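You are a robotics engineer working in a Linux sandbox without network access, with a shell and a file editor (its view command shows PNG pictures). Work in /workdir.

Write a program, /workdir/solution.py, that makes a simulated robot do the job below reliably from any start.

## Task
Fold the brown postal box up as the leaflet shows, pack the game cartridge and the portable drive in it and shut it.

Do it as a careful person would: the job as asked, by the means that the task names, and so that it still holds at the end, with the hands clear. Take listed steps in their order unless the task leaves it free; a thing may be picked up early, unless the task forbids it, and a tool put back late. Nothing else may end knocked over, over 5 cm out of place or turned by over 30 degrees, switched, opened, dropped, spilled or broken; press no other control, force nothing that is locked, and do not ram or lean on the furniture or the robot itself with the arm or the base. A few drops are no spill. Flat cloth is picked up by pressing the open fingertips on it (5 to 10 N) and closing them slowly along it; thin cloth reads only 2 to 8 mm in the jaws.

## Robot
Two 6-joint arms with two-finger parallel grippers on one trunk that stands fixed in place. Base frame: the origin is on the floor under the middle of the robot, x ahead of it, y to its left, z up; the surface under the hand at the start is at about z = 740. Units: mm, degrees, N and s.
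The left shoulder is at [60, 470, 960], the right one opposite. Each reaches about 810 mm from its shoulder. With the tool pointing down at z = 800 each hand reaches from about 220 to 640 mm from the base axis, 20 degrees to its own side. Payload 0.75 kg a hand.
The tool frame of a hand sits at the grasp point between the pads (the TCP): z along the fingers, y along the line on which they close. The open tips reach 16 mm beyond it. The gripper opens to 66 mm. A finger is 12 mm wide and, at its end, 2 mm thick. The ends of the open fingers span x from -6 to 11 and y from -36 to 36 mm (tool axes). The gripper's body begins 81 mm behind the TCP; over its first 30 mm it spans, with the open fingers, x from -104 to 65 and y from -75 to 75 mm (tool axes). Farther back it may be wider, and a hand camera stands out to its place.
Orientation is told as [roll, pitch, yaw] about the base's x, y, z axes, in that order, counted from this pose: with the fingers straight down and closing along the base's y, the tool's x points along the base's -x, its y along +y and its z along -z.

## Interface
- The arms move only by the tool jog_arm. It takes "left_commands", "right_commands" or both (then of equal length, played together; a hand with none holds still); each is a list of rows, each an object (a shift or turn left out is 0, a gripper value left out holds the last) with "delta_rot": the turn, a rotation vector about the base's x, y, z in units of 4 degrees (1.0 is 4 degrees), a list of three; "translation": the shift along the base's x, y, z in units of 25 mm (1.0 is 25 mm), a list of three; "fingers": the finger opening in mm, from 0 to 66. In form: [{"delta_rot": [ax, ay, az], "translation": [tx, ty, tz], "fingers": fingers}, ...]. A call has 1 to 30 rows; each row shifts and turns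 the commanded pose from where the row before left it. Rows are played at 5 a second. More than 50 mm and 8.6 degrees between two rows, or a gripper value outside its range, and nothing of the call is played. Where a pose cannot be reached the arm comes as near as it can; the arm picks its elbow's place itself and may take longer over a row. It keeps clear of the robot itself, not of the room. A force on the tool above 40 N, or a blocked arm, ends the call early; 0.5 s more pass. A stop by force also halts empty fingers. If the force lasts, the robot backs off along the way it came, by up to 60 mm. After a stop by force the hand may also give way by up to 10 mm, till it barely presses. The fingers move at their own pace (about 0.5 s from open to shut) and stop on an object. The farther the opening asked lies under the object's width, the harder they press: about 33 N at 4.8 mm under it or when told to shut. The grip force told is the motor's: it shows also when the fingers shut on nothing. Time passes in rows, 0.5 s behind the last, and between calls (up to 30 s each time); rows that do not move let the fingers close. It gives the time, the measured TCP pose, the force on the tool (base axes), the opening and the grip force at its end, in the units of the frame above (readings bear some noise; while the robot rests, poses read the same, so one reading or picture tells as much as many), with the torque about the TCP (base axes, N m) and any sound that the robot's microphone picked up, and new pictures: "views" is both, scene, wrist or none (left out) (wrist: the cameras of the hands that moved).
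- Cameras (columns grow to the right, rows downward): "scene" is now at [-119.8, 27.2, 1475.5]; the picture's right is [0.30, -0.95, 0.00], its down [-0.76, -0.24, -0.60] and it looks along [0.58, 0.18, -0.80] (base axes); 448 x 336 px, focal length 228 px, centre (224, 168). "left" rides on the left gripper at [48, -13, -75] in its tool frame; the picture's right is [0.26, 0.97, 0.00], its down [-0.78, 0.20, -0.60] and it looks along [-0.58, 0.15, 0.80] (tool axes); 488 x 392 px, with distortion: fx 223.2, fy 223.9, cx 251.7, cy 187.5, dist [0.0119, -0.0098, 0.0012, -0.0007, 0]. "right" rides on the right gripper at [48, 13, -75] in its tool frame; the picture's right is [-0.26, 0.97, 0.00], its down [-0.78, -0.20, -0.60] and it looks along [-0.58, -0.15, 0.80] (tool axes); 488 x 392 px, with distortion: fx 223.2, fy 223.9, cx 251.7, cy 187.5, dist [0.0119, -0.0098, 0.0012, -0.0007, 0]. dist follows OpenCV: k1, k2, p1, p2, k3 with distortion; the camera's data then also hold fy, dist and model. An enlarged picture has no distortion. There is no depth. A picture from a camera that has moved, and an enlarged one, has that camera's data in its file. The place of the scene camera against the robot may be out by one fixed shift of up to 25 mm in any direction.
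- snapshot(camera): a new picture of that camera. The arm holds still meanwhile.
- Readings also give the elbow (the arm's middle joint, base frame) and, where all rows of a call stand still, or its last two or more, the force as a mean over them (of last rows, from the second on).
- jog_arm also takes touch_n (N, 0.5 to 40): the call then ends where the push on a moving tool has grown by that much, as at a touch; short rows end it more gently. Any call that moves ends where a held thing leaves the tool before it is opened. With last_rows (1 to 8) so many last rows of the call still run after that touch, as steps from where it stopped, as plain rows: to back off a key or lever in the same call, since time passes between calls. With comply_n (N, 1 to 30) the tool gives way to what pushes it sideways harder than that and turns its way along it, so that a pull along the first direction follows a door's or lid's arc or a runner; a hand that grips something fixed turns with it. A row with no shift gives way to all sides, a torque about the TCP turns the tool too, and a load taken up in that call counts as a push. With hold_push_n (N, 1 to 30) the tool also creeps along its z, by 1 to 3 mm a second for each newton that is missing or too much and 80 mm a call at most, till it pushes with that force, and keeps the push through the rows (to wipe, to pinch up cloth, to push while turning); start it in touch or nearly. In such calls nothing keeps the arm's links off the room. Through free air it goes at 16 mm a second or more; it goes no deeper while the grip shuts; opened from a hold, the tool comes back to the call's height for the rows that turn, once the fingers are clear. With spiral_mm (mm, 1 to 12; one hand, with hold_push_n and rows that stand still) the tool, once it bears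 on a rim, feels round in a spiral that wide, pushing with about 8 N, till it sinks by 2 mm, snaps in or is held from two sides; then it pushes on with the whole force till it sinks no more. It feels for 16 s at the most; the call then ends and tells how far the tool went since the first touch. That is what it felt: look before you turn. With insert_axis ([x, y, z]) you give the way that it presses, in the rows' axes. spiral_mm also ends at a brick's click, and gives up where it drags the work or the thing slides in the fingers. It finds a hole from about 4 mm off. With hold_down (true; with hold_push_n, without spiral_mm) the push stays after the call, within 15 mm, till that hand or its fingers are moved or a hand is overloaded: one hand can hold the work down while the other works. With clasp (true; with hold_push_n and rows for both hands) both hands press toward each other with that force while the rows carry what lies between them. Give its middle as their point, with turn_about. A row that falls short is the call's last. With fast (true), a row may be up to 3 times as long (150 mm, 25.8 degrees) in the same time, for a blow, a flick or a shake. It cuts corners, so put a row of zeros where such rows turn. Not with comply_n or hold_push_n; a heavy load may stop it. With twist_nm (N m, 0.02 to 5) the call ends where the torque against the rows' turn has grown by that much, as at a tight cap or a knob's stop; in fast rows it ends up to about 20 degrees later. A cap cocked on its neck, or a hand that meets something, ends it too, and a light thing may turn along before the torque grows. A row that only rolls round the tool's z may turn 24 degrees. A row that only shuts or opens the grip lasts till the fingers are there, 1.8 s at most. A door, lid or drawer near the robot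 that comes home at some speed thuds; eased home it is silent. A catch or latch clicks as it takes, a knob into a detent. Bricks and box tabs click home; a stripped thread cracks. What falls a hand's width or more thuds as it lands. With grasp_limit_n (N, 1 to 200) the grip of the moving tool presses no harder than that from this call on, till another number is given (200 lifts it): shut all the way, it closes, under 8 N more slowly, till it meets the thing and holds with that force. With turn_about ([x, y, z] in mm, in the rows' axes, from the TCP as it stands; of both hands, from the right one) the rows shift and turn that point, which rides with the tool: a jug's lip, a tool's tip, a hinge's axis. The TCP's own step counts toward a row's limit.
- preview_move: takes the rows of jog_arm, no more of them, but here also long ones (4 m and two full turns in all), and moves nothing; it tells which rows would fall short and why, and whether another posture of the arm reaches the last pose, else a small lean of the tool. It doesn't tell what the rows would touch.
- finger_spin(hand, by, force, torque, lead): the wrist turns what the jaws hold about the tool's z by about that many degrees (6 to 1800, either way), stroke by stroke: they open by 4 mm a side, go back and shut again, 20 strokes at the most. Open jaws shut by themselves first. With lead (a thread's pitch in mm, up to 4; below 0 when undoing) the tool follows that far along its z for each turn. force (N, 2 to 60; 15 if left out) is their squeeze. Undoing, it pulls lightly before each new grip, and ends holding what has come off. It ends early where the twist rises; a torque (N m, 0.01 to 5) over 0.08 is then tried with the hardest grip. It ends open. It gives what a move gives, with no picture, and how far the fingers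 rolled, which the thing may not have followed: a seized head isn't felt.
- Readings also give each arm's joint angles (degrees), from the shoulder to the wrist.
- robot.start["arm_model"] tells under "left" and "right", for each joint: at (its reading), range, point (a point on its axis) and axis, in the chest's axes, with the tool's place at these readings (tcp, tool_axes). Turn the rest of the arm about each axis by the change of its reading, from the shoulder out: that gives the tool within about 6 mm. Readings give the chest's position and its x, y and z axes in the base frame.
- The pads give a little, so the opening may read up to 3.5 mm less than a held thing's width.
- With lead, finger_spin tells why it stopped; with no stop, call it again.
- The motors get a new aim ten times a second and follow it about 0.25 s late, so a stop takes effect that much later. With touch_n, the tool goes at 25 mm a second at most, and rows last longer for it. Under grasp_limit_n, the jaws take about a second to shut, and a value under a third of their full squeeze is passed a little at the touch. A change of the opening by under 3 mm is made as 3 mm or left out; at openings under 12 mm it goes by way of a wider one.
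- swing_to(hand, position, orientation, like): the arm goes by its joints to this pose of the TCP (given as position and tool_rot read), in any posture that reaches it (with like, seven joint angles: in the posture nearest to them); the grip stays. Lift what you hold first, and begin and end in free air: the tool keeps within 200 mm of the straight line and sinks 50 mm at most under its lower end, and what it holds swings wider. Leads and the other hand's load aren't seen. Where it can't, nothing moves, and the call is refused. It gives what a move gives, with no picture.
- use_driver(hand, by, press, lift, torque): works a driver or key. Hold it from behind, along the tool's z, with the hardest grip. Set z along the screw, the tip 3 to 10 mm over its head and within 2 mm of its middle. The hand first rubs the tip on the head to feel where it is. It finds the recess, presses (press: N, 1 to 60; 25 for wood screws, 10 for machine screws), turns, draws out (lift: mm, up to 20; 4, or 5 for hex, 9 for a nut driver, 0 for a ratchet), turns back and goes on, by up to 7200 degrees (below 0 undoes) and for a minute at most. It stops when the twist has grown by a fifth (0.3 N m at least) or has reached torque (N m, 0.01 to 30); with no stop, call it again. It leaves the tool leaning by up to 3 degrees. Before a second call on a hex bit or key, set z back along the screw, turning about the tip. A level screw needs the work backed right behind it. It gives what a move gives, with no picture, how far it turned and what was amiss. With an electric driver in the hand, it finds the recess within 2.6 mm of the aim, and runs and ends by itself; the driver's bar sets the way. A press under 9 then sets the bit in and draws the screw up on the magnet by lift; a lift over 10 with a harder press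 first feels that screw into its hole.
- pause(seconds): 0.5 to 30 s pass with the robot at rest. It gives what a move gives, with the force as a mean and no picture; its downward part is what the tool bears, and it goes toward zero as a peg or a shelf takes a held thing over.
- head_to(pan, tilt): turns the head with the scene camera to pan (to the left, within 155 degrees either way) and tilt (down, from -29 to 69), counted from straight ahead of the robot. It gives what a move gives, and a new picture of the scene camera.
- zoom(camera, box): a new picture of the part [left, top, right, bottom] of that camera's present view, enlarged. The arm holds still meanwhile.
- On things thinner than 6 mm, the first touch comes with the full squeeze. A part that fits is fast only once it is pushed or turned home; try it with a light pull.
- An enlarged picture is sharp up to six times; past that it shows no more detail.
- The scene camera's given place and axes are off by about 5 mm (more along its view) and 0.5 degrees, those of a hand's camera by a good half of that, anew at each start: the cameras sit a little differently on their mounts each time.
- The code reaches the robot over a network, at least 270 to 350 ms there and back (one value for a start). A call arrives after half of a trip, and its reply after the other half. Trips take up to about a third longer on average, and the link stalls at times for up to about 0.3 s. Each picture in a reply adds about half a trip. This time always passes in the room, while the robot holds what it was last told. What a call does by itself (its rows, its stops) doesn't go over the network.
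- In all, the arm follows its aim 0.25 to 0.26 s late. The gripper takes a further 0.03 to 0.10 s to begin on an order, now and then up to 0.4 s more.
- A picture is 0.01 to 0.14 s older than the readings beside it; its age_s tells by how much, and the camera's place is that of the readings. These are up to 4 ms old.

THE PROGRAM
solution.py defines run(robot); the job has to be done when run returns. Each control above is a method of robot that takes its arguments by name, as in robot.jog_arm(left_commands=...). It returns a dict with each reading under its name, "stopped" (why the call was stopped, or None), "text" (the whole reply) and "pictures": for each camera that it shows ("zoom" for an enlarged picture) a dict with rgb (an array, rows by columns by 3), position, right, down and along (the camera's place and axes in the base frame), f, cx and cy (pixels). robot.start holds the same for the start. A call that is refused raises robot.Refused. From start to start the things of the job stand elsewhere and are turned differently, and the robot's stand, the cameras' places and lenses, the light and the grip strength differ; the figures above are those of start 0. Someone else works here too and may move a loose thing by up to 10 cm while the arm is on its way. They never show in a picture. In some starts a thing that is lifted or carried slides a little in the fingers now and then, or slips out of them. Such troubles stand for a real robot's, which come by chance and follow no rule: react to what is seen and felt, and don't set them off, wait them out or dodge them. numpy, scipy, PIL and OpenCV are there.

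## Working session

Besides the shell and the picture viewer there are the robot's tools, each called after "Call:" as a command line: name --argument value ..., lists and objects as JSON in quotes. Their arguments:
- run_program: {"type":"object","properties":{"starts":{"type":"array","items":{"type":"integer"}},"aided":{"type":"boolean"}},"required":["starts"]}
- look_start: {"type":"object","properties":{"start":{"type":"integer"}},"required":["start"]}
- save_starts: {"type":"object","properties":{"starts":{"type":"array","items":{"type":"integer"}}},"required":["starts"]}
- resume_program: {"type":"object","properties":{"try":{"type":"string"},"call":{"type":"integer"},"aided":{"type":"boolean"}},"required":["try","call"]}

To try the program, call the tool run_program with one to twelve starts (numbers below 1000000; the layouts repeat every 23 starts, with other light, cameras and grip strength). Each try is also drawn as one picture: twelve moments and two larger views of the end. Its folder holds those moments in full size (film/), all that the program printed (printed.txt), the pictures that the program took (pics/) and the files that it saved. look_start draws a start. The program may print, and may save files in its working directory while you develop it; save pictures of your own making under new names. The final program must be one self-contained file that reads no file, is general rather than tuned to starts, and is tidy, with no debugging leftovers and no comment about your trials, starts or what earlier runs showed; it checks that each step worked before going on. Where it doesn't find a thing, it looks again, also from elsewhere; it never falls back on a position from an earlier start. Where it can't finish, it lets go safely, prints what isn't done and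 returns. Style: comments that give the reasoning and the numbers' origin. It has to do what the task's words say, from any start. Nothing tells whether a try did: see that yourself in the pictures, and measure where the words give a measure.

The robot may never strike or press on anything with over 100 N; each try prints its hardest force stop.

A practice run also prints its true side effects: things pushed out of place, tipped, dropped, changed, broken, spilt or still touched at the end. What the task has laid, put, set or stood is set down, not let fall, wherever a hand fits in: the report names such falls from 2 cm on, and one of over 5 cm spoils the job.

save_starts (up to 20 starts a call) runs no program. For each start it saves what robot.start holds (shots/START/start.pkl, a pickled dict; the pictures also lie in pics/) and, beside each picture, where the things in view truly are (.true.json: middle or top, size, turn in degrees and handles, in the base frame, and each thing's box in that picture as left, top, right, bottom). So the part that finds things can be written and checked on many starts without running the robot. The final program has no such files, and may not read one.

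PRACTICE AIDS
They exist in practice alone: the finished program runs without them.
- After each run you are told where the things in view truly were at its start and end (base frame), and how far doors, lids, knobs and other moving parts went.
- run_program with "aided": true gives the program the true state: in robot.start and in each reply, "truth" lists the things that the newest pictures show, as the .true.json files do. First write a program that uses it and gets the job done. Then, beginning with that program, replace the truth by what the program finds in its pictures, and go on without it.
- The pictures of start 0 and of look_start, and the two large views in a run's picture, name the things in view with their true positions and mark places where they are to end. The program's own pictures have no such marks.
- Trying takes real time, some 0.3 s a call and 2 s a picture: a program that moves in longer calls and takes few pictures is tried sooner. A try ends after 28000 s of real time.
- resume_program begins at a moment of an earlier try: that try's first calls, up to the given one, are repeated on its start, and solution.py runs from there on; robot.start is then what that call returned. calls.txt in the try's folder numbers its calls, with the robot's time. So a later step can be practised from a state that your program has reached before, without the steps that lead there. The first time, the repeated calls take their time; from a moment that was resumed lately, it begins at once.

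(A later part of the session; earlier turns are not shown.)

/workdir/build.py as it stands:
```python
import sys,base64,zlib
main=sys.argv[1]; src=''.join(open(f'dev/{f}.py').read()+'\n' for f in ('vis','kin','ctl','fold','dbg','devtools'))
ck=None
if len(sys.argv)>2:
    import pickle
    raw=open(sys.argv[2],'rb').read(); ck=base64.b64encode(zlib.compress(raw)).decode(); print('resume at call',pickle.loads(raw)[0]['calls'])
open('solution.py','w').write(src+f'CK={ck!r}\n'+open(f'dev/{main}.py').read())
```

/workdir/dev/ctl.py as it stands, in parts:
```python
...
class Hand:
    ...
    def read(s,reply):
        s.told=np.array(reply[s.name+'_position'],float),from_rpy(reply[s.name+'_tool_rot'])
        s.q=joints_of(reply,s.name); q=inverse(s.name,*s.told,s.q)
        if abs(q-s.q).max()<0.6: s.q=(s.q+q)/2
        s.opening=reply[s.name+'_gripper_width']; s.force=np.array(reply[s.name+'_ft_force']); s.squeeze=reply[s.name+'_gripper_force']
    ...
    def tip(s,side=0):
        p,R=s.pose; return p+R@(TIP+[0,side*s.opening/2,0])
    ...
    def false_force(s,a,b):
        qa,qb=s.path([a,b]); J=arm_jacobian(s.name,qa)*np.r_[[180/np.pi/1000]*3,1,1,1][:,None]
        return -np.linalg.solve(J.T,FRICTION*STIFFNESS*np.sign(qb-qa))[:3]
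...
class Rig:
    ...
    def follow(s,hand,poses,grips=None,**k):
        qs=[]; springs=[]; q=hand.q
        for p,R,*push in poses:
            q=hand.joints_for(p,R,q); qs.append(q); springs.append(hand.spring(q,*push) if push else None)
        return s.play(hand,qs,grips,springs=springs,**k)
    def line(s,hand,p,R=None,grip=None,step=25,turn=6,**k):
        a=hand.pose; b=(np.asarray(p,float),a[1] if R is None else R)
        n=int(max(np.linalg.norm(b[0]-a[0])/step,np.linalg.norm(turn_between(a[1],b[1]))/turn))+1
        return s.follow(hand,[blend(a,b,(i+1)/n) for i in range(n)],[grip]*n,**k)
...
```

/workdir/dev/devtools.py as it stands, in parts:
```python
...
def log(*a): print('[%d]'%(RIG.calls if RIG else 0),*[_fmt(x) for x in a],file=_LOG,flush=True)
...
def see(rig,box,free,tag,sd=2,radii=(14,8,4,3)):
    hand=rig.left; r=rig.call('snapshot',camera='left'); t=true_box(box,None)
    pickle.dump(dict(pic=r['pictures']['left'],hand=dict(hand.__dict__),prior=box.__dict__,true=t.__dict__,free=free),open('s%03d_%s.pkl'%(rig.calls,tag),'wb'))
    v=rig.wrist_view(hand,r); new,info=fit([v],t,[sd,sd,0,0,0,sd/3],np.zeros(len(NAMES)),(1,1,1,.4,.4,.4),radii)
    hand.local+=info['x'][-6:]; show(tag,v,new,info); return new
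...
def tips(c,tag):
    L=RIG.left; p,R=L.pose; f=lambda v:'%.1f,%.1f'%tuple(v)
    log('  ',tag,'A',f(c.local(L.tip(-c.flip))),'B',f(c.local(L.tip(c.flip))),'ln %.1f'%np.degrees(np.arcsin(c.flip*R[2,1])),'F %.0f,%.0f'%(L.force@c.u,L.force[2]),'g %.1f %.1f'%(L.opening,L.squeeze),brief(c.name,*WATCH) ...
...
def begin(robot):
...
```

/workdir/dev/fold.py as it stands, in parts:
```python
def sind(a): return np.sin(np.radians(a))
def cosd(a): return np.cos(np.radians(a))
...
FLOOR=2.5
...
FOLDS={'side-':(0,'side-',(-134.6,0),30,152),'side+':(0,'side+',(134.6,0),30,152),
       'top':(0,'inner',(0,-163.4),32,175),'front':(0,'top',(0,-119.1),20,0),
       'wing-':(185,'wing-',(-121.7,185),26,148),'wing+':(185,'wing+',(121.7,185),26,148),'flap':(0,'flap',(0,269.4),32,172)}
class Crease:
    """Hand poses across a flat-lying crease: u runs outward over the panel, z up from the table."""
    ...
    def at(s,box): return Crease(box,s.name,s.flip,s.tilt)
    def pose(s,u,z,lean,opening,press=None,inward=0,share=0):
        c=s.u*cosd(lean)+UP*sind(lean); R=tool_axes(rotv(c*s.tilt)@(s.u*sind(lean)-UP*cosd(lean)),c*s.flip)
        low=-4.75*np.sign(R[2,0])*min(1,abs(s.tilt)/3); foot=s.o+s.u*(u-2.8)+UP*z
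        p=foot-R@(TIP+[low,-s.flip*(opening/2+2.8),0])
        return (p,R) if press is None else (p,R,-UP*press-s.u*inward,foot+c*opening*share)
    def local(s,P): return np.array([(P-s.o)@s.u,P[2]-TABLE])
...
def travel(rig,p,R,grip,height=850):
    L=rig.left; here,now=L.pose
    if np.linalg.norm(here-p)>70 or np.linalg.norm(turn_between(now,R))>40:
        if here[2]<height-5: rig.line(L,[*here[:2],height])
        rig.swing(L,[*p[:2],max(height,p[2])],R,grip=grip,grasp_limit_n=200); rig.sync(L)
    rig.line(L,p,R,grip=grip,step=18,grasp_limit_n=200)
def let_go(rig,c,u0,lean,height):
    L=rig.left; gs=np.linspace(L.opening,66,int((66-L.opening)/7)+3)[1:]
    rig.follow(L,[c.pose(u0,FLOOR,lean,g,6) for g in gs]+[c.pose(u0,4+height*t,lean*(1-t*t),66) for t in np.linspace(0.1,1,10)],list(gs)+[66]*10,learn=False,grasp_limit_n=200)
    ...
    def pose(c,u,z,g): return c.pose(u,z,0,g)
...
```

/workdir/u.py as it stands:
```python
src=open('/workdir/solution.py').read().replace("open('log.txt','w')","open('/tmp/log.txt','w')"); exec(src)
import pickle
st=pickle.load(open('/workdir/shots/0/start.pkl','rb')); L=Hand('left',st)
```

View /workdir/start0/pics/000_scene.png

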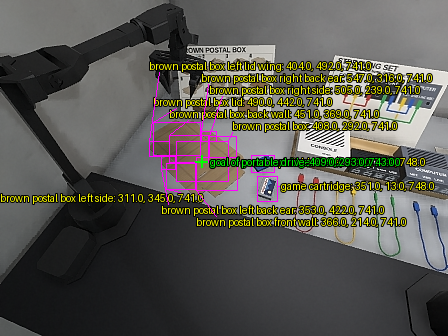

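```bash
cd /workdir; cat > dev/p4.py <<'E'
LIMIT=1100
def prise2(rig,box,name,rows,S,N,reach):
    L=rig.left; length=Crease(box,name).length; reach=min(reach,63-length); level=-np.degrees(3.4/(length+reach)); last=30
    ease,flip=max((L.ease([Crease(box,name,f).pose(-reach,FLOOR,a,g) for a,g in zip(np.linspace(-3.5,last,4),(66,60,55,55))]+[Crease(box,name,f).pose(-reach,60,0,66)]),f) for f in (1,-1))
    if ease<1: log('SKIP',name); return box
    c=Crease(box,name,flip); u0=-reach; g=min(66,length+reach+6)
    travel(rig,*c.pose(u0,30,level,g),g); box=see(rig,box,{name:5},'above'); c=c.at(box)
    for z in (17,9): rig.line(L,*c.pose(u0,z,level,g),step=5)
    rig.follow(L,[c.pose(u0,z,level,g,f,0,0.5) for z,f in ((5,0),(FLOOR,0),(FLOOR,3),(FLOOR,N/2),(FLOOR,N-2))],learn=False); tips(c,'down')
    u0=c.local(L.tip(-c.flip))[0]; span=c.edge[0]-u0
    rig.follow(L,[c.pose(u0,FLOOR,level,span,N-2,1,0.5)]*4,[0]*4,learn=False,grasp_limit_n=6.5); tips(c,'close')
    u0=min(c.local(L.tip(-c.flip))[0],-3); g=L.opening
    def gap(x): return np.sqrt(length**2-(u0*sind(x))**2)-u0*cosd(x)-2*x/45
    leans=np.r_[level,level,level+(last-level)*np.linspace(0,1,rows+1)[1:]**1.3]; ff=L.false_force(c.pose(u0,FLOOR,14,g),c.pose(u0,FLOOR,15,g))[2]
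    shares=np.r_[0.5,0.25,np.zeros(rows)]
    rig.follow(L,[c.pose(u0,FLOOR,x,g+gap(x)-gap(level),N-0.15*ff,1.5,sh) for x,sh in zip(leans,shares)],[0]*len(leans),learn=False,grasp_limit_n=S); tips(c,'lift')
    o,sq=L.opening,L.squeeze; held=o>g+gap(last)-gap(level)-4
    let_go(rig,c,u0,last,40); box[name]=15 if held else 2
    box=see(rig,box,{name:10},'prised'); log('RES',name,'rows',rows,'S',S,'reach',int(reach>10),'HELD' if held else 'LOST','g %.1f -> %.1f/%.1f'%(g,o,sq),'rest %.1f'%c.at(box).angle,'q',L.q.round().tolist())
    return box
def run(robot):
    rig,ex=begin(robot); box=ex['box']; L=rig.left; k=int(box.p[0]*7+box.p[1]*3)
    for i,name in enumerate(('side-','side+','top','wing-','wing+','flap')):
        v=(k+i*3)%8; S,N=((9,15),(14,22))[v&1]
        if box.at(FOLDS[name][1],(*FOLDS[name][2],0))[1]>560: continue
        try: box=prise2(rig,box,name,(6,18)[v>>1&1],S,N,(7,21)[v>>2])
        except Halted as e:
            log('RES halted',name,S,e); rig.line(L,L.pose[0]+[0,0,6],grip=66,grasp_limit_n=200); rig.line(L,L.pose[0]+[0,0,70]); box=see(rig,box,{name:10},'halted')
E
python3 build.py p4; python3 -c "exec(open('u.py').read())"
```

```text
(no output)
```

Call:
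run_program --starts '[0,1,3,4,7,8,10,14,15,19,21,22]' --aided true

```text
start 0: the program ran to its end; ended at 109 s after 57 calls; force stops 0; side effects: none; picture: runs/051_start0/film.png
truly, at the start (base frame, mm): brown postal box middle [408.0, 292.0, 741.0], turned -29.0 degrees; game cartridge middle [351.0, 13.0, 748.0], turned 175.0 degrees; brown postal box inside top [409.0, 293.0, 743.0], turned -29.0 degrees; portable drive middle [458.0, 53.0, 748.0], turned 136.0 degrees; new stick module middle [439.0, -820.0, 775.0], turned -89.0 degrees; gamepad faceplate middle [445.0, -840.0, 776.0], turned -90.0 degrees; brown postal box back wall middle [451.0, 369.0, 741.0], turned to -0.0 degrees (shut 90.0, open 0.0); brown postal box left side middle [311.0, 345.0, 741.0], turned to -0.0 degrees (shut 90.0, open 0.0); modular gamepad shell middle [428.0, -840.0, 761.0], turned -90.0 degrees; brown postal box left back ear middle [353.0, 422.0, 741.0], turned to 0.0 degrees (shut 90.0, open 0.0); right stick module middle [439.0, -860.0, 775.0], turned -91.0 degrees; brown postal box front wall middle [366.0, 214.0, 741.0], turned to -0.0 degrees (shut 90.0, open 0.0); brown postal box lid middle [490.0, 442.0, 741.0], turned to -0.0 degrees (shut 90.0, open 0.0); brown postal box right side middle [505.0, 239.0, 741.0], turned to -0.0 degrees (shut 90.0, open 0.0); brown postal box right back ear middle [547.0, 316.0, 741.0], turned to 0.0 degrees (shut 90.0, open 0.0); brown postal box left lid wing middle [404.0, 492.0, 741.0], turned to 0.0 degrees (shut 90.0, open 0.0)
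truly, at the end (base frame, mm): brown postal box middle [412.0, 303.0, 742.0], turned -33.0 degrees; game cartridge middle [351.0, 13.0, 748.0], turned 175.0 degrees; brown postal box inside top [413.0, 304.0, 743.0], turned -33.0 degrees; portable drive middle [458.0, 53.0, 748.0], turned 136.0 degrees; brown postal box right lid wing middle [591.0, 393.0, 745.0], turned to 10.8 degrees (shut 90.0, open 0.0); brown postal box right back ear middle [552.0, 315.0, 742.0], turned to 0.2 degrees (shut 90.0, open 0.0); brown postal box lid middle [506.0, 446.0, 741.0], turned to 0.0 degrees (shut 90.0, open 0.0); brown postal box lid flap middle [549.0, 511.0, 742.0], turned to 0.3 degrees (shut 90.0, open 0.0); brown postal box back wall middle [461.0, 376.0, 742.0], turned to 0.0 degrees (shut 90.0, open 0.0); leaflet middle [775.0, 305.0, 873.0], turned -72.0 degrees; brown postal box right side middle [504.0, 242.0, 742.0], turned to 0.1 degrees (shut 90.0, open 0.0); brown postal box left lid wing middle [425.0, 502.0, 747.0], turned to 17.3 degrees (shut 90.0, open 0.0); brown postal box left back ear middle [369.0, 436.0, 747.0], turned to 0.0 degrees (shut 90.0, open 0.0); brown postal box right front ear middle [455.0, 167.0, 742.0], turned to 0.0 degrees (shut 90.0, open 0.0); brown postal box left side middle [320.0, 363.0, 747.0], turned to 14.3 degrees (shut 90.0, open 0.0); brown postal box front wall middle [363.0, 229.0, 742.0], turned to -0.1 degrees (shut 90.0, open 0.0)
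truly, parts that move: brown postal box back wall turns from 90 (shut) to 0 (open) degrees: -0 at the start, -0.2 to 0.1 on the way, 0 at the end; brown postal box left side turns from 90 (shut) to 0 (open) degrees: -0 at the start, -0 to 38.1 on the way, 14.3 at the end; brown postal box left back ear turns from 90 (shut) to 0 (open) degrees: 0 at the start, 0 to 0 on the way, 0 at the end; brown postal box front wall turns from 90 (shut) to 0 (open) degrees: -0 at the start, -0.2 to -0 on the way, -0.1 at the end; brown postal box lid turns from 90 (shut) to 0 (open) degrees: -0 at the start, -0.1 to 0.2 on the way, 0 at the end; brown postal box right side turns from 90 (shut) to 0 (open) degrees: -0 at the start, -0 to 0.1 on the way, 0.1 at the end; brown postal box right back ear turns from 90 (shut) to 0 (open) degrees: 0 at the start, 0 to 0.2 on the way, 0.2 at the end; brown postal box left lid wing turns from 90 (shut) to 0 (open) degrees: 0 at the start, 0 to 43.9 on the way, 17.3 at the end

start 1: the program ran to its end; ended at 43 s after 21 calls; force stops 0; side effects: none; picture: runs/051_start1/film.png
truly, at the start (base frame, mm): brown postal box middle [311.0, 251.0, 741.0], turned -19.0 degrees; game cartridge middle [539.0, 64.0, 748.0], turned 69.0 degrees; brown postal box inside top [312.0, 252.0, 743.0], turned -19.0 degrees; portable drive middle [443.0, 56.0, 748.0], turned -99.0 degrees; video lead middle [310.0, -130.0, 743.0]; video plug middle [430.0, -102.0, 745.0], turned -90.0 degrees; video plug middle [430.0, -158.0, 745.0], turned -90.0 degrees; brown postal box right front ear middle [387.0, 130.0, 741.0], turned to -0.0 degrees (shut 90.0, open 0.0); brown postal box inner wall middle [265.0, 116.0, 741.0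], turned to 0.0 degrees (shut 90.0, open 0.0); brown postal box back wall middle [340.0, 334.0, 741.0], turned to -0.0 degrees (shut 90.0, open 0.0); brown postal box wall top middle [274.0, 141.0, 741.0], turned to -0.0 degrees (shut 90.0, open 0.0); brown postal box left back ear middle [235.0, 369.0, 741.0], turned to 0.0 degrees (shut 90.0, open 0.0); network plug middle [434.0, -235.0, 746.0], turned -90.0 degrees; brown postal box lid middle [367.0, 413.0, 741.0], turned to -0.0 degrees (shut 90.0, open 0.0); brown postal box left side middle [207.0, 287.0, 741.0], turned to -0.0 degrees (shut 90.0, open 0.0); brown postal box left lid wing middle [274.0, 448.0, 741.0], turned to 0.0 degrees (shut 90.0, open 0.0)
truly, at the end (base frame, mm): brown postal box middle [323.0, 239.0, 742.0], turned -16.0 degrees; game cartridge middle [539.0, 64.0, 748.0], turned 69.0 degrees; brown postal box inside top [324.0, 241.0, 743.0], turned -16.0 degrees; portable drive middle [443.0, 56.0, 748.0], turned -99.0 degrees; brown postal box lid flap middle [390.0, 480.0, 745.0], turned to 9.6 degrees (shut 90.0, open 0.0); brown postal box lid middle [369.0, 404.0, 742.0], turned to -0.1 degrees (shut 90.0, open 0.0); brown postal box right lid wing middle [466.0, 380.0, 742.0], turned to 0.2 degrees (shut 90.0, open 0.0); brown postal box left lid wing middle [274.0, 434.0, 742.0], turned to 0.2 degrees (shut 90.0, open 0.0); brown postal box back wall middle [347.0, 324.0, 742.0], turned to 0.0 degrees (shut 90.0, open 0.0); brown postal box right back ear middle [453.0, 294.0, 742.0], turned to 0.0 degrees (shut 90.0, open 0.0); brown postal box left back ear middle [240.0, 353.0, 742.0], turned to 0.0 degrees (shut 90.0, open 0.0); brown postal box right side middle [430.0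, 210.0, 742.0], turned to 0.0 degrees (shut 90.0, open 0.0); brown postal box left side middle [217.0, 269.0, 742.0], turned to 0.0 degrees (shut 90.0, open 0.0); network lead middle [312.0, -263.0, 743.0]; network plug middle [434.0, -291.0, 746.0], turned -90.0 degrees; network plug middle [434.0, -235.0, 746.0], turned -90.0 degrees
truly, parts that move: brown postal box right front ear turns from 90 (shut) to 0 (open) degrees: -0 at the start, -0 to -0 on the way, -0 at the end; brown postal box inner wall turns from 90 (shut) to 0 (open) degrees: 0 at the start, 0 to 0 on the way, 0 at the end; brown postal box back wall turns from 90 (shut) to 0 (open) degrees: -0 at the start, -0 to -0 on the way, 0 at the end; brown postal box wall top turns from 90 (shut) to 0 (open) degrees: -0 at the start, -0 to -0 on the way, -0 at the end; brown postal box left back ear turns from 90 (shut) to 0 (open) degrees: 0 at the start, 0 to 0 on the way, 0 at the end; brown postal box lid turns from 90 (shut) to 0 (open) degrees: -0 at the start, -0.1 to -0 on the way, -0.1 at the end; brown postal box left side turns from 90 (shut) to 0 (open) degrees: -0 at the start, -0 to -0 on the way, 0 at the end; brown postal box left lid wing turns from 90 (shut) to 0 (open) degrees: 0 at the start, 0 to 0.2 on the way, 0.2 at the end

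start 3: the program ran to its end; ended at 109 s after 57 calls; force stops 0; side effects: none; picture: runs/051_start3/film.png
truly, at the start (base frame, mm): brown postal box middle [317.0, 311.0, 741.0], turned -112.0 degrees; game cartridge middle [259.0, 74.0, 748.0], turned 177.0 degrees; brown postal box inside top [318.0, 311.0, 743.0], turned -112.0 degrees; portable drive middle [527.0, 50.0, 748.0], turned -81.0 degrees; brown postal box left side middle [359.0, 414.0, 741.0], turned to 0.0 degrees (shut 90.0, open 0.0); brown postal box left front ear middle [275.0, 448.0, 741.0], turned to -0.0 degrees (shut 90.0, open 0.0); brown postal box left back ear middle [440.0, 381.0, 741.0], turned to 0.0 degrees (shut 90.0, open 0.0); left lock ring middle [439.0, -820.0, 774.0], turned -90.0 degrees; brown postal box front wall middle [235.0, 345.0, 741.0], turned to -0.0 degrees (shut 90.0, open 0.0); new stick module middle [440.0, -820.0, 775.0], turned -89.0 degrees; brown postal box back wall middle [399.0, 278.0, 741.0], turned to -0.0 degrees (shut 90.0, open 0.0); network plug middle [435.0, -291.0, 746.0], turned -90.0 degrees; gamepad faceplate middle [445.0, -840.0, 776.0], turned -90.0 degrees; modular gamepad shell middle [429.0, -840.0, 761.0], turned -90.0 degrees; brown postal box left lid wing middle [516.0, 338.0, 741.0], turned to 0.0 degrees (shut 90.0, open 0.0); right lock ring middle [439.0, -860.0, 774.0], turned -90.0 degrees
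truly, at the end (base frame, mm): brown postal box middle [303.0, 298.0, 742.0], turned -105.0 degrees; game cartridge middle [259.0, 74.0, 748.0], turned 177.0 degrees; brown postal box inside top [304.0, 298.0, 743.0], turned -105.0 degrees; portable drive middle [527.0, 50.0, 748.0], turned -81.0 degrees; brown postal box lid flap middle [543.0, 232.0, 747.0], turned to 15.0 degrees (shut 90.0, open 0.0); brown postal box lid middle [468.0, 252.0, 742.0], turned to -0.0 degrees (shut 90.0, open 0.0); brown postal box right lid wing middle [444.0, 156.0, 744.0], turned to 6.8 degrees (shut 90.0, open 0.0); brown postal box left lid wing middle [497.0, 348.0, 744.0], turned to 9.3 degrees (shut 90.0, open 0.0); brown postal box back wall middle [388.0, 275.0, 742.0], turned to 0.0 degrees (shut 90.0, open 0.0); brown postal box right back ear middle [358.0, 168.0, 742.0], turned to 0.2 degrees (shut 90.0, open 0.0); brown postal box left back ear middle [416.0, 381.0, 745.0], turned to -0.0 degrees (shut 90.0, open 0.0); leaflet middle [832.0, 219.0, 873.0], turned -92.0 degrees; brown postal box right side middle [273.0, 191.0, 742.0], turned to 0.2 degrees (shut 90.0, open 0.0); brown postal box left side middle [332.0, 404.0, 746.0], turned to 9.6 degrees (shut 90.0, open 0.0); network lead middle [312.0, -263.0, 743.0]; network plug middle [435.0, -291.0, 746.0], turned -90.0 degrees
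truly, parts that move: brown postal box left side turns from 90 (shut) to 0 (open) degrees: 0 at the start, 0 to 30.2 on the way, 9.6 at the end; brown postal box left front ear turns from 90 (shut) to 0 (open) degrees: -0 at the start, -0 to -0 on the way, 0 at the end; brown postal box left back ear turns from 90 (shut) to 0 (open) degrees: 0 at the start, 0 to 0 on the way, -0 at the end; brown postal box front wall turns from 90 (shut) to 0 (open) degrees: -0 at the start, -0 to 0.2 on the way, -0 at the end; brown postal box back wall turns from 90 (shut) to 0 (open) degrees: -0 at the start, -0.1 to 0.1 on the way, 0 at the end; brown postal box left lid wing turns from 90 (shut) to 0 (open) degrees: 0 at the start, 0 to 30 on the way, 9.3 at the end; brown postal box right side turns from 90 (shut) to 0 (open) degrees: 0 at the start, 0 to 0.2 on the way, 0.2 at the end; brown postal box lid turns from 90 (shut) to 0 (open) degrees: -0 at the start, -0.1 to 0.1 on the way, -0 at the end

start 4: the program ran to its end; ended at 84 s after 45 calls; force stops 0; side effects: none; picture: runs/051_start4/film.png
truly, at the start (base frame, mm): brown postal box middle [434.0, 273.0, 741.0], turned -91.0 degrees; game cartridge middle [367.0, 1.0, 748.0], turned -152.0 degrees; brown postal box inside top [436.0, 273.0, 743.0], turned -91.0 degrees; portable drive middle [508.0, 20.0, 748.0], turned 12.0 degrees; left lock ring middle [439.0, -820.0, 774.0], turned -90.0 degrees; new stick module middle [440.0, -820.0, 775.0], turned -89.0 degrees; gamepad faceplate middle [445.0, -840.0, 776.0], turned -90.0 degrees; brown postal box front wall middle [346.0, 275.0, 741.0], turned to -0.0 degrees (shut 90.0, open 0.0); brown postal box wall top middle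 [318.0, 275.0, 741.0], turned to -0.0 degrees (shut 90.0, open 0.0); brown postal box inner wall middle [291.0, 275.0, 741.0], turned to 0.0 degrees (shut 90.0, open 0.0); modular gamepad shell middle [429.0, -840.0, 761.0], turned -90.0 degrees; brown postal box left front ear middle [345.0, 385.0, 741.0], turned to -0.0 degrees (shut 90.0, open 0.0); right lock ring middle [439.0, -860.0, 774.0], turned -90.0 degrees; right stick module middle [439.0, -860.0, 775.0], turned -91.0 degrees; brown postal box left side middle [435.0, 384.0, 741.0], turned to -0.0 degrees (shut 90.0, open 0.0); brown postal box right front ear middle [342.0, 164.0, 741.0], turned to -0.0 degrees (shut 90.0, open 0.0)
truly, at the end (base frame, mm): brown postal box middle [445.0, 273.0, 742.0], turned -89.0 degrees; game cartridge middle [367.0, 1.0, 748.0], turned -152.0 degrees; brown postal box inside top [447.0, 273.0, 743.0], turned -89.0 degrees; portable drive middle [508.0, 20.0, 748.0], turned 12.0 degrees; brown postal box inner wall middle [303.0, 272.0, 744.0], turned to 4.0 degrees (shut 90.0, open 0.0); brown postal box wall top middle [330.0, 272.0, 742.0], turned to 1.1 degrees (shut 90.0, open 0.0); brown postal box front wall middle [357.0, 272.0, 742.0], turned to -0.0 degrees (shut 90.0, open 0.0); brown postal box right front ear middle [357.0, 162.0, 742.0], turned to 0.2 degrees (shut 90.0, open 0.0); brown postal box left front ear middle [354.0, 382.0, 746.0], turned to -0.0 degrees (shut 90.0, open 0.0); brown postal box right side middle [447.0, 163.0, 742.0], turned to 1.2 degrees (shut 90.0, open 0.0); brown postal box left side middle [444.0, 384.0, 746.0], turned to 9.8 degrees (shut 90.0, open 0.0); brown postal box back wall middle [534.0, 274.0, 741.0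], turned to 0.0 degrees (shut 90.0, open 0.0); brown postal box right back ear middle [534.0, 164.0, 742.0], turned to 0.1 degrees (shut 90.0, open 0.0); brown postal box lid middle [617.0, 275.0, 741.0], turned to -0.0 degrees (shut 90.0, open 0.0); network lead middle [312.0, -263.0, 743.0]; network plug middle [435.0, -291.0, 746.0], turned -90.0 degrees
truly, parts that move: brown postal box front wall turns from 90 (shut) to 0 (open) degrees: -0 at the start, -0.2 to 0.3 on the way, -0 at the end; brown postal box wall top turns from 90 (shut) to 0 (open) degrees: -0 at the start, -0 to 14.5 on the way, 1.1 at the end; brown postal box inner wall turns from 90 (shut) to 0 (open) degrees: 0 at the start, 0 to 20.9 on the way, 4 at the end; brown postal box left front ear turns from 90 (shut) to 0 (open) degrees: -0 at the start, -0 to -0 on the way, -0 at the end; brown postal box left side turns from 90 (shut) to 0 (open) degrees: -0 at the start, -0 to 30.5 on the way, 9.8 at the end; brown postal box right front ear turns from 90 (shut) to 0 (open) degrees: -0 at the start, -0 to 0.2 on the way, 0.2 at the end; brown postal box right side turns from 90 (shut) to 0 (open) degrees: -0 at the start, -0 to 1.2 on the way, 1.2 at the end; brown postal box back wall turns from 90 (shut) to 0 (open) degrees: -0 at the start, -0 to 0.3 on the way, 0 at the end

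start 7: the program ran to its end; ended at 137 s after 69 calls; force stops 0; side effects: none; picture: runs/051_start7/film.png
truly, at the start (base frame, mm): brown postal box middle [360.0, 288.0, 741.0], turned -62.0 degrees; game cartridge middle [339.0, -12.0, 748.0], turned 168.0 degrees; brown postal box inside top [361.0, 288.0, 743.0], turned -62.0 degrees; portable drive middle [506.0, 93.0, 748.0], turned -80.0 degrees; video plug middle [430.0, -102.0, 745.0], turned -90.0 degrees; video lead middle [310.0, -130.0, 743.0]; brown postal box right front ear middle [333.0, 148.0, 741.0], turned to -0.0 degrees (shut 90.0, open 0.0); video plug middle [430.0, -158.0, 745.0], turned -90.0 degrees; brown postal box right side middle [412.0, 190.0, 741.0], turned to 0.0 degrees (shut 90.0, open 0.0); brown postal box left back ear middle [385.0, 426.0, 741.0], turned to 0.0 degrees (shut 90.0, open 0.0); brown postal box left side middle [308.0, 385.0, 741.0], turned to 0.0 degrees (shut 90.0, open 0.0); network plug middle [434.0, -235.0, 746.0], turned -90.0 degrees; brown postal box inner wall middle [234.0, 220.0, 741.0], turned to -0.0 degrees (shut 90.0, open 0.0); brown postal box wall top middle [258.0, 233.0, 741.0], turned to -0.0 degrees (shut 90.0, open 0.0); brown postal box left lid wing middle [466.0, 457.0, 741.0], turned to 0.0 degrees (shut 90.0, open 0.0); brown postal box back wall middle [438.0, 329.0, 741.0], turned to -0.0 degrees (shut 90.0, open 0.0)
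truly, at the end (base frame, mm): brown postal box middle [368.0, 274.0, 742.0], turned -58.0 degrees; game cartridge middle [339.0, -12.0, 748.0], turned 168.0 degrees; brown postal box inside top [370.0, 275.0, 743.0], turned -58.0 degrees; portable drive middle [506.0, 93.0, 748.0], turned -80.0 degrees; brown postal box lid flap middle [581.0, 406.0, 742.0], turned to 0.4 degrees (shut 90.0, open 0.0); brown postal box lid middle [514.0, 364.0, 741.0], turned to 0.0 degrees (shut 90.0, open 0.0); brown postal box right lid wing middle [569.0, 281.0, 742.0], turned to 0.5 degrees (shut 90.0, open 0.0); brown postal box left lid wing middle [464.0, 450.0, 744.0], turned to 9.4 degrees (shut 90.0, open 0.0); brown postal box back wall middle [443.0, 320.0, 741.0], turned to 0.0 degrees (shut 90.0, open 0.0); brown postal box right back ear middle [501.0, 226.0, 742.0], turned to 0.3 degrees (shut 90.0, open 0.0); brown postal box left back ear middle [385.0, 414.0, 742.0], turned to 0.2 degrees (shut 90.0, open 0.0); leaflet middle [791.0, 346.0, 873.0], turned -97.0 degrees; brown postal box right side middle [427.0, 180.0, 742.0], turned to 0.7 degrees (shut 90.0, open 0.0); brown postal box left side middle [310.0, 368.0, 742.0], turned to 0.3 degrees (shut 90.0, open 0.0); network lead middle [312.0, -263.0, 743.0]; network plug middle [434.0, -291.0, 746.0], turned -90.0 degrees
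truly, parts that move: brown postal box right front ear turns from 90 (shut) to 0 (open) degrees: -0 at the start, -0 to 0.2 on the way, 0.2 at the end; brown postal box right side turns from 90 (shut) to 0 (open) degrees: 0 at the start, 0 to 0.7 on the way, 0.7 at the end; brown postal box left back ear turns from 90 (shut) to 0 (open) degrees: 0 at the start, 0 to 0.3 on the way, 0.2 at the end; brown postal box left side turns from 90 (shut) to 0 (open) degrees: 0 at the start, 0 to 0.3 on the way, 0.3 at the end; brown postal box inner wall turns from 90 (shut) to 0 (open) degrees: -0 at the start, -0 to -0 on the way, 0 at the end; brown postal box wall top turns from 90 (shut) to 0 (open) degrees: -0 at the start, -0 to -0 on the way, -0 at the end; brown postal box left lid wing turns from 90 (shut) to 0 (open) degrees: 0 at the start, 0 to 29.3 on the way, 9.4 at the end; brown postal box back wall turns from 90 (shut) to 0 (open) degrees: -0 at the start, -0.1 to -0 on the way, 0 at the end

start 8: the program ran to its end; ended at 144 s after 69 calls; force stops 0; side effects: none; picture: runs/051_start8/film.png
truly, at the start (base frame, mm): brown postal box middle [362.0, 318.0, 741.0], turned -62.0 degrees; game cartridge middle [253.0, 44.0, 748.0], turned -129.0 degrees; brown postal box inside top [363.0, 319.0, 743.0], turned -62.0 degrees; portable drive middle [388.0, 60.0, 748.0], turned -163.0 degrees; brown postal box right front ear middle [335.0, 178.0, 741.0], turned to -0.0 degrees (shut 90.0, open 0.0); video lead middle [310.0, -130.0, 743.0]; brown postal box left back ear middle [386.0, 457.0, 741.0], turned to 0.0 degrees (shut 90.0, open 0.0); brown postal box left side middle [309.0, 416.0, 741.0], turned to 0.0 degrees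 (shut 90.0, open 0.0); video plug middle [430.0, -102.0, 745.0], turned -90.0 degrees; brown postal box inner wall middle [236.0, 251.0, 741.0], turned to -0.0 degrees (shut 90.0, open 0.0); brown postal box wall top middle [260.0, 263.0, 741.0], turned to -0.0 degrees (shut 90.0, open 0.0); brown postal box right side middle [414.0, 221.0, 741.0], turned to 0.0 degrees (shut 90.0, open 0.0); brown postal box front wall middle [284.0, 276.0, 741.0], turned to -0.0 degrees (shut 90.0, open 0.0); brown postal box left lid wing middle [468.0, 488.0, 741.0], turned to 0.0 degrees (shut 90.0, open 0.0); brown postal box left front ear middle [230.0, 373.0, 741.0], turned to -0.0 degrees (shut 90.0, open 0.0); brown postal box back wall middle [439.0, 360.0, 741.0], turned to -0.0 degrees (shut 90.0, open 0.0)
truly, at the end (base frame, mm): brown postal box middle [364.0, 310.0, 742.0], turned -59.0 degrees; game cartridge middle [253.0, 44.0, 748.0], turned -129.0 degrees; brown postal box inside top [366.0, 311.0, 743.0], turned -59.0 degrees; portable drive middle [388.0, 60.0, 748.0], turned -163.0 degrees; brown postal box lid flap middle [577.0, 440.0, 744.0], turned to 7.5 degrees (shut 90.0, open 0.0); brown postal box lid middle [510.0, 399.0, 742.0], turned to -0.0 degrees (shut 90.0, open 0.0); brown postal box right lid wing middle [565.0, 316.0, 744.0], turned to 8.4 degrees (shut 90.0, open 0.0); brown postal box left lid wing middle [461.0, 486.0, 744.0], turned to 9.0 degrees (shut 90.0, open 0.0); brown postal box back wall middle [439.0, 356.0, 742.0], turned to -0.0 degrees (shut 90.0, open 0.0); brown postal box right back ear middle [496.0, 262.0, 744.0], turned to 0.2 degrees (shut 90.0, open 0.0); brown postal box left back ear middle [381.0, 450.0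, 742.0], turned to 0.1 degrees (shut 90.0, open 0.0); leaflet middle [835.0, 340.0, 873.0], turned -91.0 degrees; brown postal box right side middle [422.0, 216.0, 744.0], turned to 5.5 degrees (shut 90.0, open 0.0); brown postal box left side middle [306.0, 405.0, 742.0], turned to 0.3 degrees (shut 90.0, open 0.0); network lead middle [312.0, -263.0, 743.0]; network plug middle [434.0, -291.0, 746.0], turned -90.0 degrees
truly, parts that move: brown postal box right front ear turns from 90 (shut) to 0 (open) degrees: -0 at the start, -0 to -0 on the way, 0 at the end; brown postal box left back ear turns from 90 (shut) to 0 (open) degrees: 0 at the start, 0 to 0.1 on the way, 0.1 at the end; brown postal box left side turns from 90 (shut) to 0 (open) degrees: 0 at the start, 0 to 0.3 on the way, 0.3 at the end; brown postal box inner wall turns from 90 (shut) to 0 (open) degrees: -0 at the start, -0 to -0 on the way, -0 at the end; brown postal box wall top turns from 90 (shut) to 0 (open) degrees: -0 at the start, -0 to -0 on the way, -0 at the end; brown postal box right side turns from 90 (shut) to 0 (open) degrees: 0 at the start, 0 to 5.5 on the way, 5.5 at the end; brown postal box front wall turns from 90 (shut) to 0 (open) degrees: -0 at the start, -0 to 0.3 on the way, 0 at the end; brown postal box left lid wing turns from 90 (shut) to 0 (open) degrees: 0 at the start, 0 to 28.7 on the way, 9 at the end

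start 10: the program ran to its end; ended at 129 s after 69 calls; force stops 1, the hardest at 40 N; side effects: none; picture: runs/051_start10/film.png
truly, at the start (base frame, mm): brown postal box middle [335.0, 294.0, 741.0], turned -73.0 degrees; game cartridge middle [313.0, 51.0, 748.0], turned -139.0 degrees; brown postal box inside top [337.0, 294.0, 743.0], turned -73.0 degrees; portable drive middle [517.0, 55.0, 748.0], turned -139.0 degrees; brown postal box left back ear middle [387.0, 425.0, 741.0], turned to 0.0 degrees (shut 90.0, open 0.0); brown postal box left side middle [303.0, 400.0, 741.0], turned to 0.0 degrees (shut 90.0, open 0.0); brown postal box left lid wing middle [473.0, 439.0, 741.0], turned to 0.0 degrees (shut 90.0, open 0.0); brown postal box left front ear middle [217.0, 374.0, 741.0], turned to -0.0 degrees (shut 90.0, open 0.0); brown postal box back wall middle [420.0, 319.0, 741.0], turned to -0.0 degrees (shut 90.0, open 0.0); left lock ring middle [439.0, -820.0, 774.0], turned -90.0 degrees; new stick module middle [440.0, -820.0, 775.0], turned -89.0 degrees; gamepad faceplate middle [445.0, -840.0, 776.0], turned -90.0 degrees; brown postal box lid middle [499.0, 343.0, 741.0], turned to -0.0 degrees (shut 90.0, open 0.0); brown postal box front wall middle [250.0, 268.0, 741.0], turned to -0.0 degrees (shut 90.0, open 0.0); modular gamepad shell middle [429.0, -840.0, 761.0], turned -90.0 degrees; network plug middle [435.0, -291.0, 746.0], turned -90.0 degrees
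truly, at the end (base frame, mm): brown postal box middle [329.0, 319.0, 742.0], turned -74.0 degrees; game cartridge middle [313.0, 51.0, 748.0], turned -139.0 degrees; brown postal box inside top [330.0, 320.0, 743.0], turned -74.0 degrees; portable drive middle [517.0, 55.0, 748.0], turned -139.0 degrees; brown postal box lid flap middle [568.0, 388.0, 745.0], turned to 10.9 degrees (shut 90.0, open 0.0); brown postal box lid middle [493.0, 367.0, 742.0], turned to -0.0 degrees (shut 90.0, open 0.0); brown postal box right lid wing middle [523.0, 272.0, 746.0], turned to 15.0 degrees (shut 90.0, open 0.0); brown postal box left lid wing middle [469.0, 463.0, 746.0], turned to 13.0 degrees (shut 90.0, open 0.0); brown postal box back wall middle [414.0, 344.0, 742.0], turned to -0.0 degrees (shut 90.0, open 0.0); brown postal box right back ear middle [443.0, 238.0, 746.0], turned to 0.0 degrees (shut 90.0, open 0.0); brown postal box left back ear middle [382.0, 450.0, 742.0], turned to 0.1 degrees (shut 90.0, open 0.0); leaflet middle [800.0, 256.0, 873.0], turned -77.0 degrees; brown postal box right side middle [359.0, 213.0, 746.0], turned to 9.8 degrees (shut 90.0, open 0.0); brown postal box left side middle [298.0, 426.0, 742.0], turned to 0.2 degrees (shut 90.0, open 0.0); network lead middle [312.0, -263.0, 743.0]; network plug middle [435.0, -291.0, 746.0], turned -90.0 degrees
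truly, parts that move: brown postal box left back ear turns from 90 (shut) to 0 (open) degrees: 0 at the start, 0 to 0.1 on the way, 0.1 at the end; brown postal box left side turns from 90 (shut) to 0 (open) degrees: 0 at the start, 0 to 0.2 on the way, 0.2 at the end; brown postal box left lid wing turns from 90 (shut) to 0 (open) degrees: 0 at the start, 0 to 36 on the way, 13 at the end; brown postal box left front ear turns from 90 (shut) to 0 (open) degrees: -0 at the start, -0 to 0.1 on the way, 0.1 at the end; brown postal box back wall turns from 90 (shut) to 0 (open) degrees: -0 at the start, -0.2 to -0 on the way, -0 at the end; brown postal box lid turns from 90 (shut) to 0 (open) degrees: -0 at the start, -0 to 0.1 on the way, -0 at the end; brown postal box front wall turns from 90 (shut) to 0 (open) degrees: -0 at the start, -0 to 0.1 on the way, 0 at the end; brown postal box wall top turns from 90 (shut) to 0 (open) degrees: -0 at the start, -0 to -0 on the way, 0 at the end

start 14: the program ran to its end; ended at 92 s after 45 calls; force stops 0; side effects: none; picture: runs/051_start14/film.png
truly, at the start (base frame, mm): brown postal box middle [392.0, 243.0, 741.0], turned 12.0 degrees; game cartridge middle [302.0, 2.0, 748.0], turned -68.0 degrees; brown postal box inside top [392.0, 244.0, 743.0], turned 12.0 degrees; portable drive middle [439.0, 8.0, 748.0], turned -21.0 degrees; video plug middle [431.0, -102.0, 745.0], turned -90.0 degrees; video lead middle [310.0, -130.0, 743.0]; video plug middle [431.0, -158.0, 745.0], turned -90.0 degrees; brown postal box inner wall middle [423.0, 103.0, 741.0], turned to 0.0 degrees (shut 90.0, open 0.0); brown postal box left front ear middle [304.0, 131.0, 741.0], turned to -0.0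 degrees (shut 90.0, open 0.0); brown postal box wall top middle [417.0, 130.0, 741.0], turned to -0.0 degrees (shut 90.0, open 0.0); brown postal box left back ear middle [266.0, 305.0, 741.0], turned to 0.0 degrees (shut 90.0, open 0.0); brown postal box left lid wing middle [258.0, 391.0, 741.0], turned to 0.0 degrees (shut 90.0, open 0.0); brown postal box front wall middle [411.0, 156.0, 741.0], turned to -0.0 degrees (shut 90.0, open 0.0); brown postal box back wall middle [374.0, 329.0, 741.0], turned to -0.0 degrees (shut 90.0, open 0.0); network plug middle [435.0, -235.0, 746.0], turned -90.0 degrees; brown postal box lid middle [356.0, 410.0, 741.0], turned to -0.0 degrees (shut 90.0, open 0.0)
truly, at the end (base frame, mm): brown postal box middle [395.0, 242.0, 742.0], turned 12.0 degrees; game cartridge middle [302.0, 2.0, 748.0], turned -68.0 degrees; brown postal box inside top [394.0, 244.0, 743.0], turned 12.0 degrees; portable drive middle [439.0, 8.0, 748.0], turned -21.0 degrees; brown postal box lid flap middle [341.0, 486.0, 742.0], turned to 0.2 degrees (shut 90.0, open 0.0); brown postal box lid middle [358.0, 409.0, 742.0], turned to -0.1 degrees (shut 90.0, open 0.0); brown postal box right lid wing middle [455.0, 433.0, 742.0], turned to 0.1 degrees (shut 90.0, open 0.0); brown postal box left lid wing middle [260.0, 390.0, 742.0], turned to 0.1 degrees (shut 90.0, open 0.0); brown postal box back wall middle [376.0, 328.0, 742.0], turned to 0.1 degrees (shut 90.0, open 0.0); brown postal box right back ear middle [483.0, 351.0, 744.0], turned to 0.0 degrees (shut 90.0, open 0.0); brown postal box left back ear middle [268.0, 304.0, 742.0], turned to 0.2 degrees (shut 90.0, open 0.0); brown postal box right side middle [503.0, 266.0, 744.0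], turned to 6.9 degrees (shut 90.0, open 0.0); brown postal box left side middle [287.0, 218.0, 742.0], turned to 0.1 degrees (shut 90.0, open 0.0); network lead middle [312.0, -263.0, 743.0]; network plug middle [435.0, -291.0, 746.0], turned -90.0 degrees; network plug middle [435.0, -235.0, 746.0], turned -90.0 degrees
truly, parts that move: brown postal box inner wall turns from 90 (shut) to 0 (open) degrees: 0 at the start, -0.3 to 0 on the way, -0.3 at the end; brown postal box left front ear turns from 90 (shut) to 0 (open) degrees: -0 at the start, -0 to 0.2 on the way, 0.2 at the end; brown postal box wall top turns from 90 (shut) to 0 (open) degrees: -0 at the start, -0 to 1 on the way, 1 at the end; brown postal box left back ear turns from 90 (shut) to 0 (open) degrees: 0 at the start, 0 to 0.2 on the way, 0.2 at the end; brown postal box left lid wing turns from 90 (shut) to 0 (open) degrees: 0 at the start, 0 to 0.1 on the way, 0.1 at the end; brown postal box front wall turns from 90 (shut) to 0 (open) degrees: -0 at the start, -0.1 to 0.1 on the way, -0 at the end; brown postal box back wall turns from 90 (shut) to 0 (open) degrees: -0 at the start, -0 to 0.1 on the way, 0.1 at the end; brown postal box lid turns from 90 (shut) to 0 (open) degrees: -0 at the start, -0.1 to -0 on the way, -0.1 at the end

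start 15: the program ran to its end; ended at 111 s after 57 calls; force stops 0; side effects: none; picture: runs/051_start15/film.png
truly, at the start (base frame, mm): brown postal box middle [349.0, 244.0, 741.0], turned -87.0 degrees; game cartridge middle [360.0, 19.0, 748.0], turned -142.0 degrees; brown postal box inside top [351.0, 244.0, 743.0], turned -87.0 degrees; portable drive middle [549.0, 74.0, 748.0], turned 50.0 degrees; brown postal box left back ear middle [431.0, 358.0, 741.0], turned to 0.0 degrees (shut 90.0, open 0.0); brown postal box left side middle [344.0, 354.0, 741.0], turned to 0.0 degrees (shut 90.0, open 0.0); brown postal box left lid wing middle [518.0, 352.0, 741.0], turned to 0.0 degrees (shut 90.0, open 0.0); new stick module middle [439.0, -820.0, 775.0], turned -89.0 degrees; brown postal box back wall middle [437.0, 248.0, 741.0], turned to -0.0 degrees (shut 90.0, open 0.0); brown postal box left front ear middle [254.0, 350.0, 741.0], turned to -0.0 degrees (shut 90.0, open 0.0); gamepad faceplate middle [445.0, -840.0, 776.0], turned -90.0 degrees; brown postal box lid middle [520.0, 252.0, 741.0], turned to -0.0 degrees (shut 90.0, open 0.0); modular gamepad shell middle [428.0, -840.0, 761.0], turned -90.0 degrees; right stick module middle [439.0, -860.0, 775.0], turned -91.0 degrees; brown postal box front wall middle [261.0, 240.0, 741.0], turned to -0.0 degrees (shut 90.0, open 0.0); brown postal box wall top middle [234.0, 238.0, 741.0], turned to -0.0 degrees (shut 90.0, open 0.0)
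truly, at the end (base frame, mm): brown postal box middle [360.0, 221.0, 742.0], turned -81.0 degrees; game cartridge middle [360.0, 19.0, 748.0], turned -142.0 degrees; brown postal box inside top [362.0, 221.0, 743.0], turned -81.0 degrees; portable drive middle [549.0, 74.0, 748.0], turned 50.0 degrees; brown postal box lid flap middle [606.0, 259.0, 746.0], turned to 11.9 degrees (shut 90.0, open 0.0); brown postal box lid middle [529.0, 247.0, 742.0], turned to 0.0 degrees (shut 90.0, open 0.0); brown postal box left lid wing middle [516.0, 346.0, 744.0], turned to 9.2 degrees (shut 90.0, open 0.0); brown postal box right lid wing middle [547.0, 149.0, 742.0], turned to 0.4 degrees (shut 90.0, open 0.0); brown postal box back wall middle [447.0, 234.0, 742.0], turned to -0.0 degrees (shut 90.0, open 0.0); brown postal box left back ear middle [429.0, 343.0, 746.0], turned to 0.0 degrees (shut 90.0, open 0.0); brown postal box right back ear middle [464.0, 126.0, 746.0], turned to 0.2 degrees (shut 90.0, open 0.0); leaflet middle [831.0, 174.0, 873.0], turned -82.0 degrees; brown postal box left side middle [343.0, 330.0, 746.0], turned to 10.3 degrees (shut 90.0, open 0.0); brown postal box right side middle [377.0, 112.0, 746.0], turned to 10.1 degrees (shut 90.0, open 0.0); network lead middle [312.0, -263.0, 743.0]; network plug middle [434.0, -291.0, 746.0], turned -90.0 degrees
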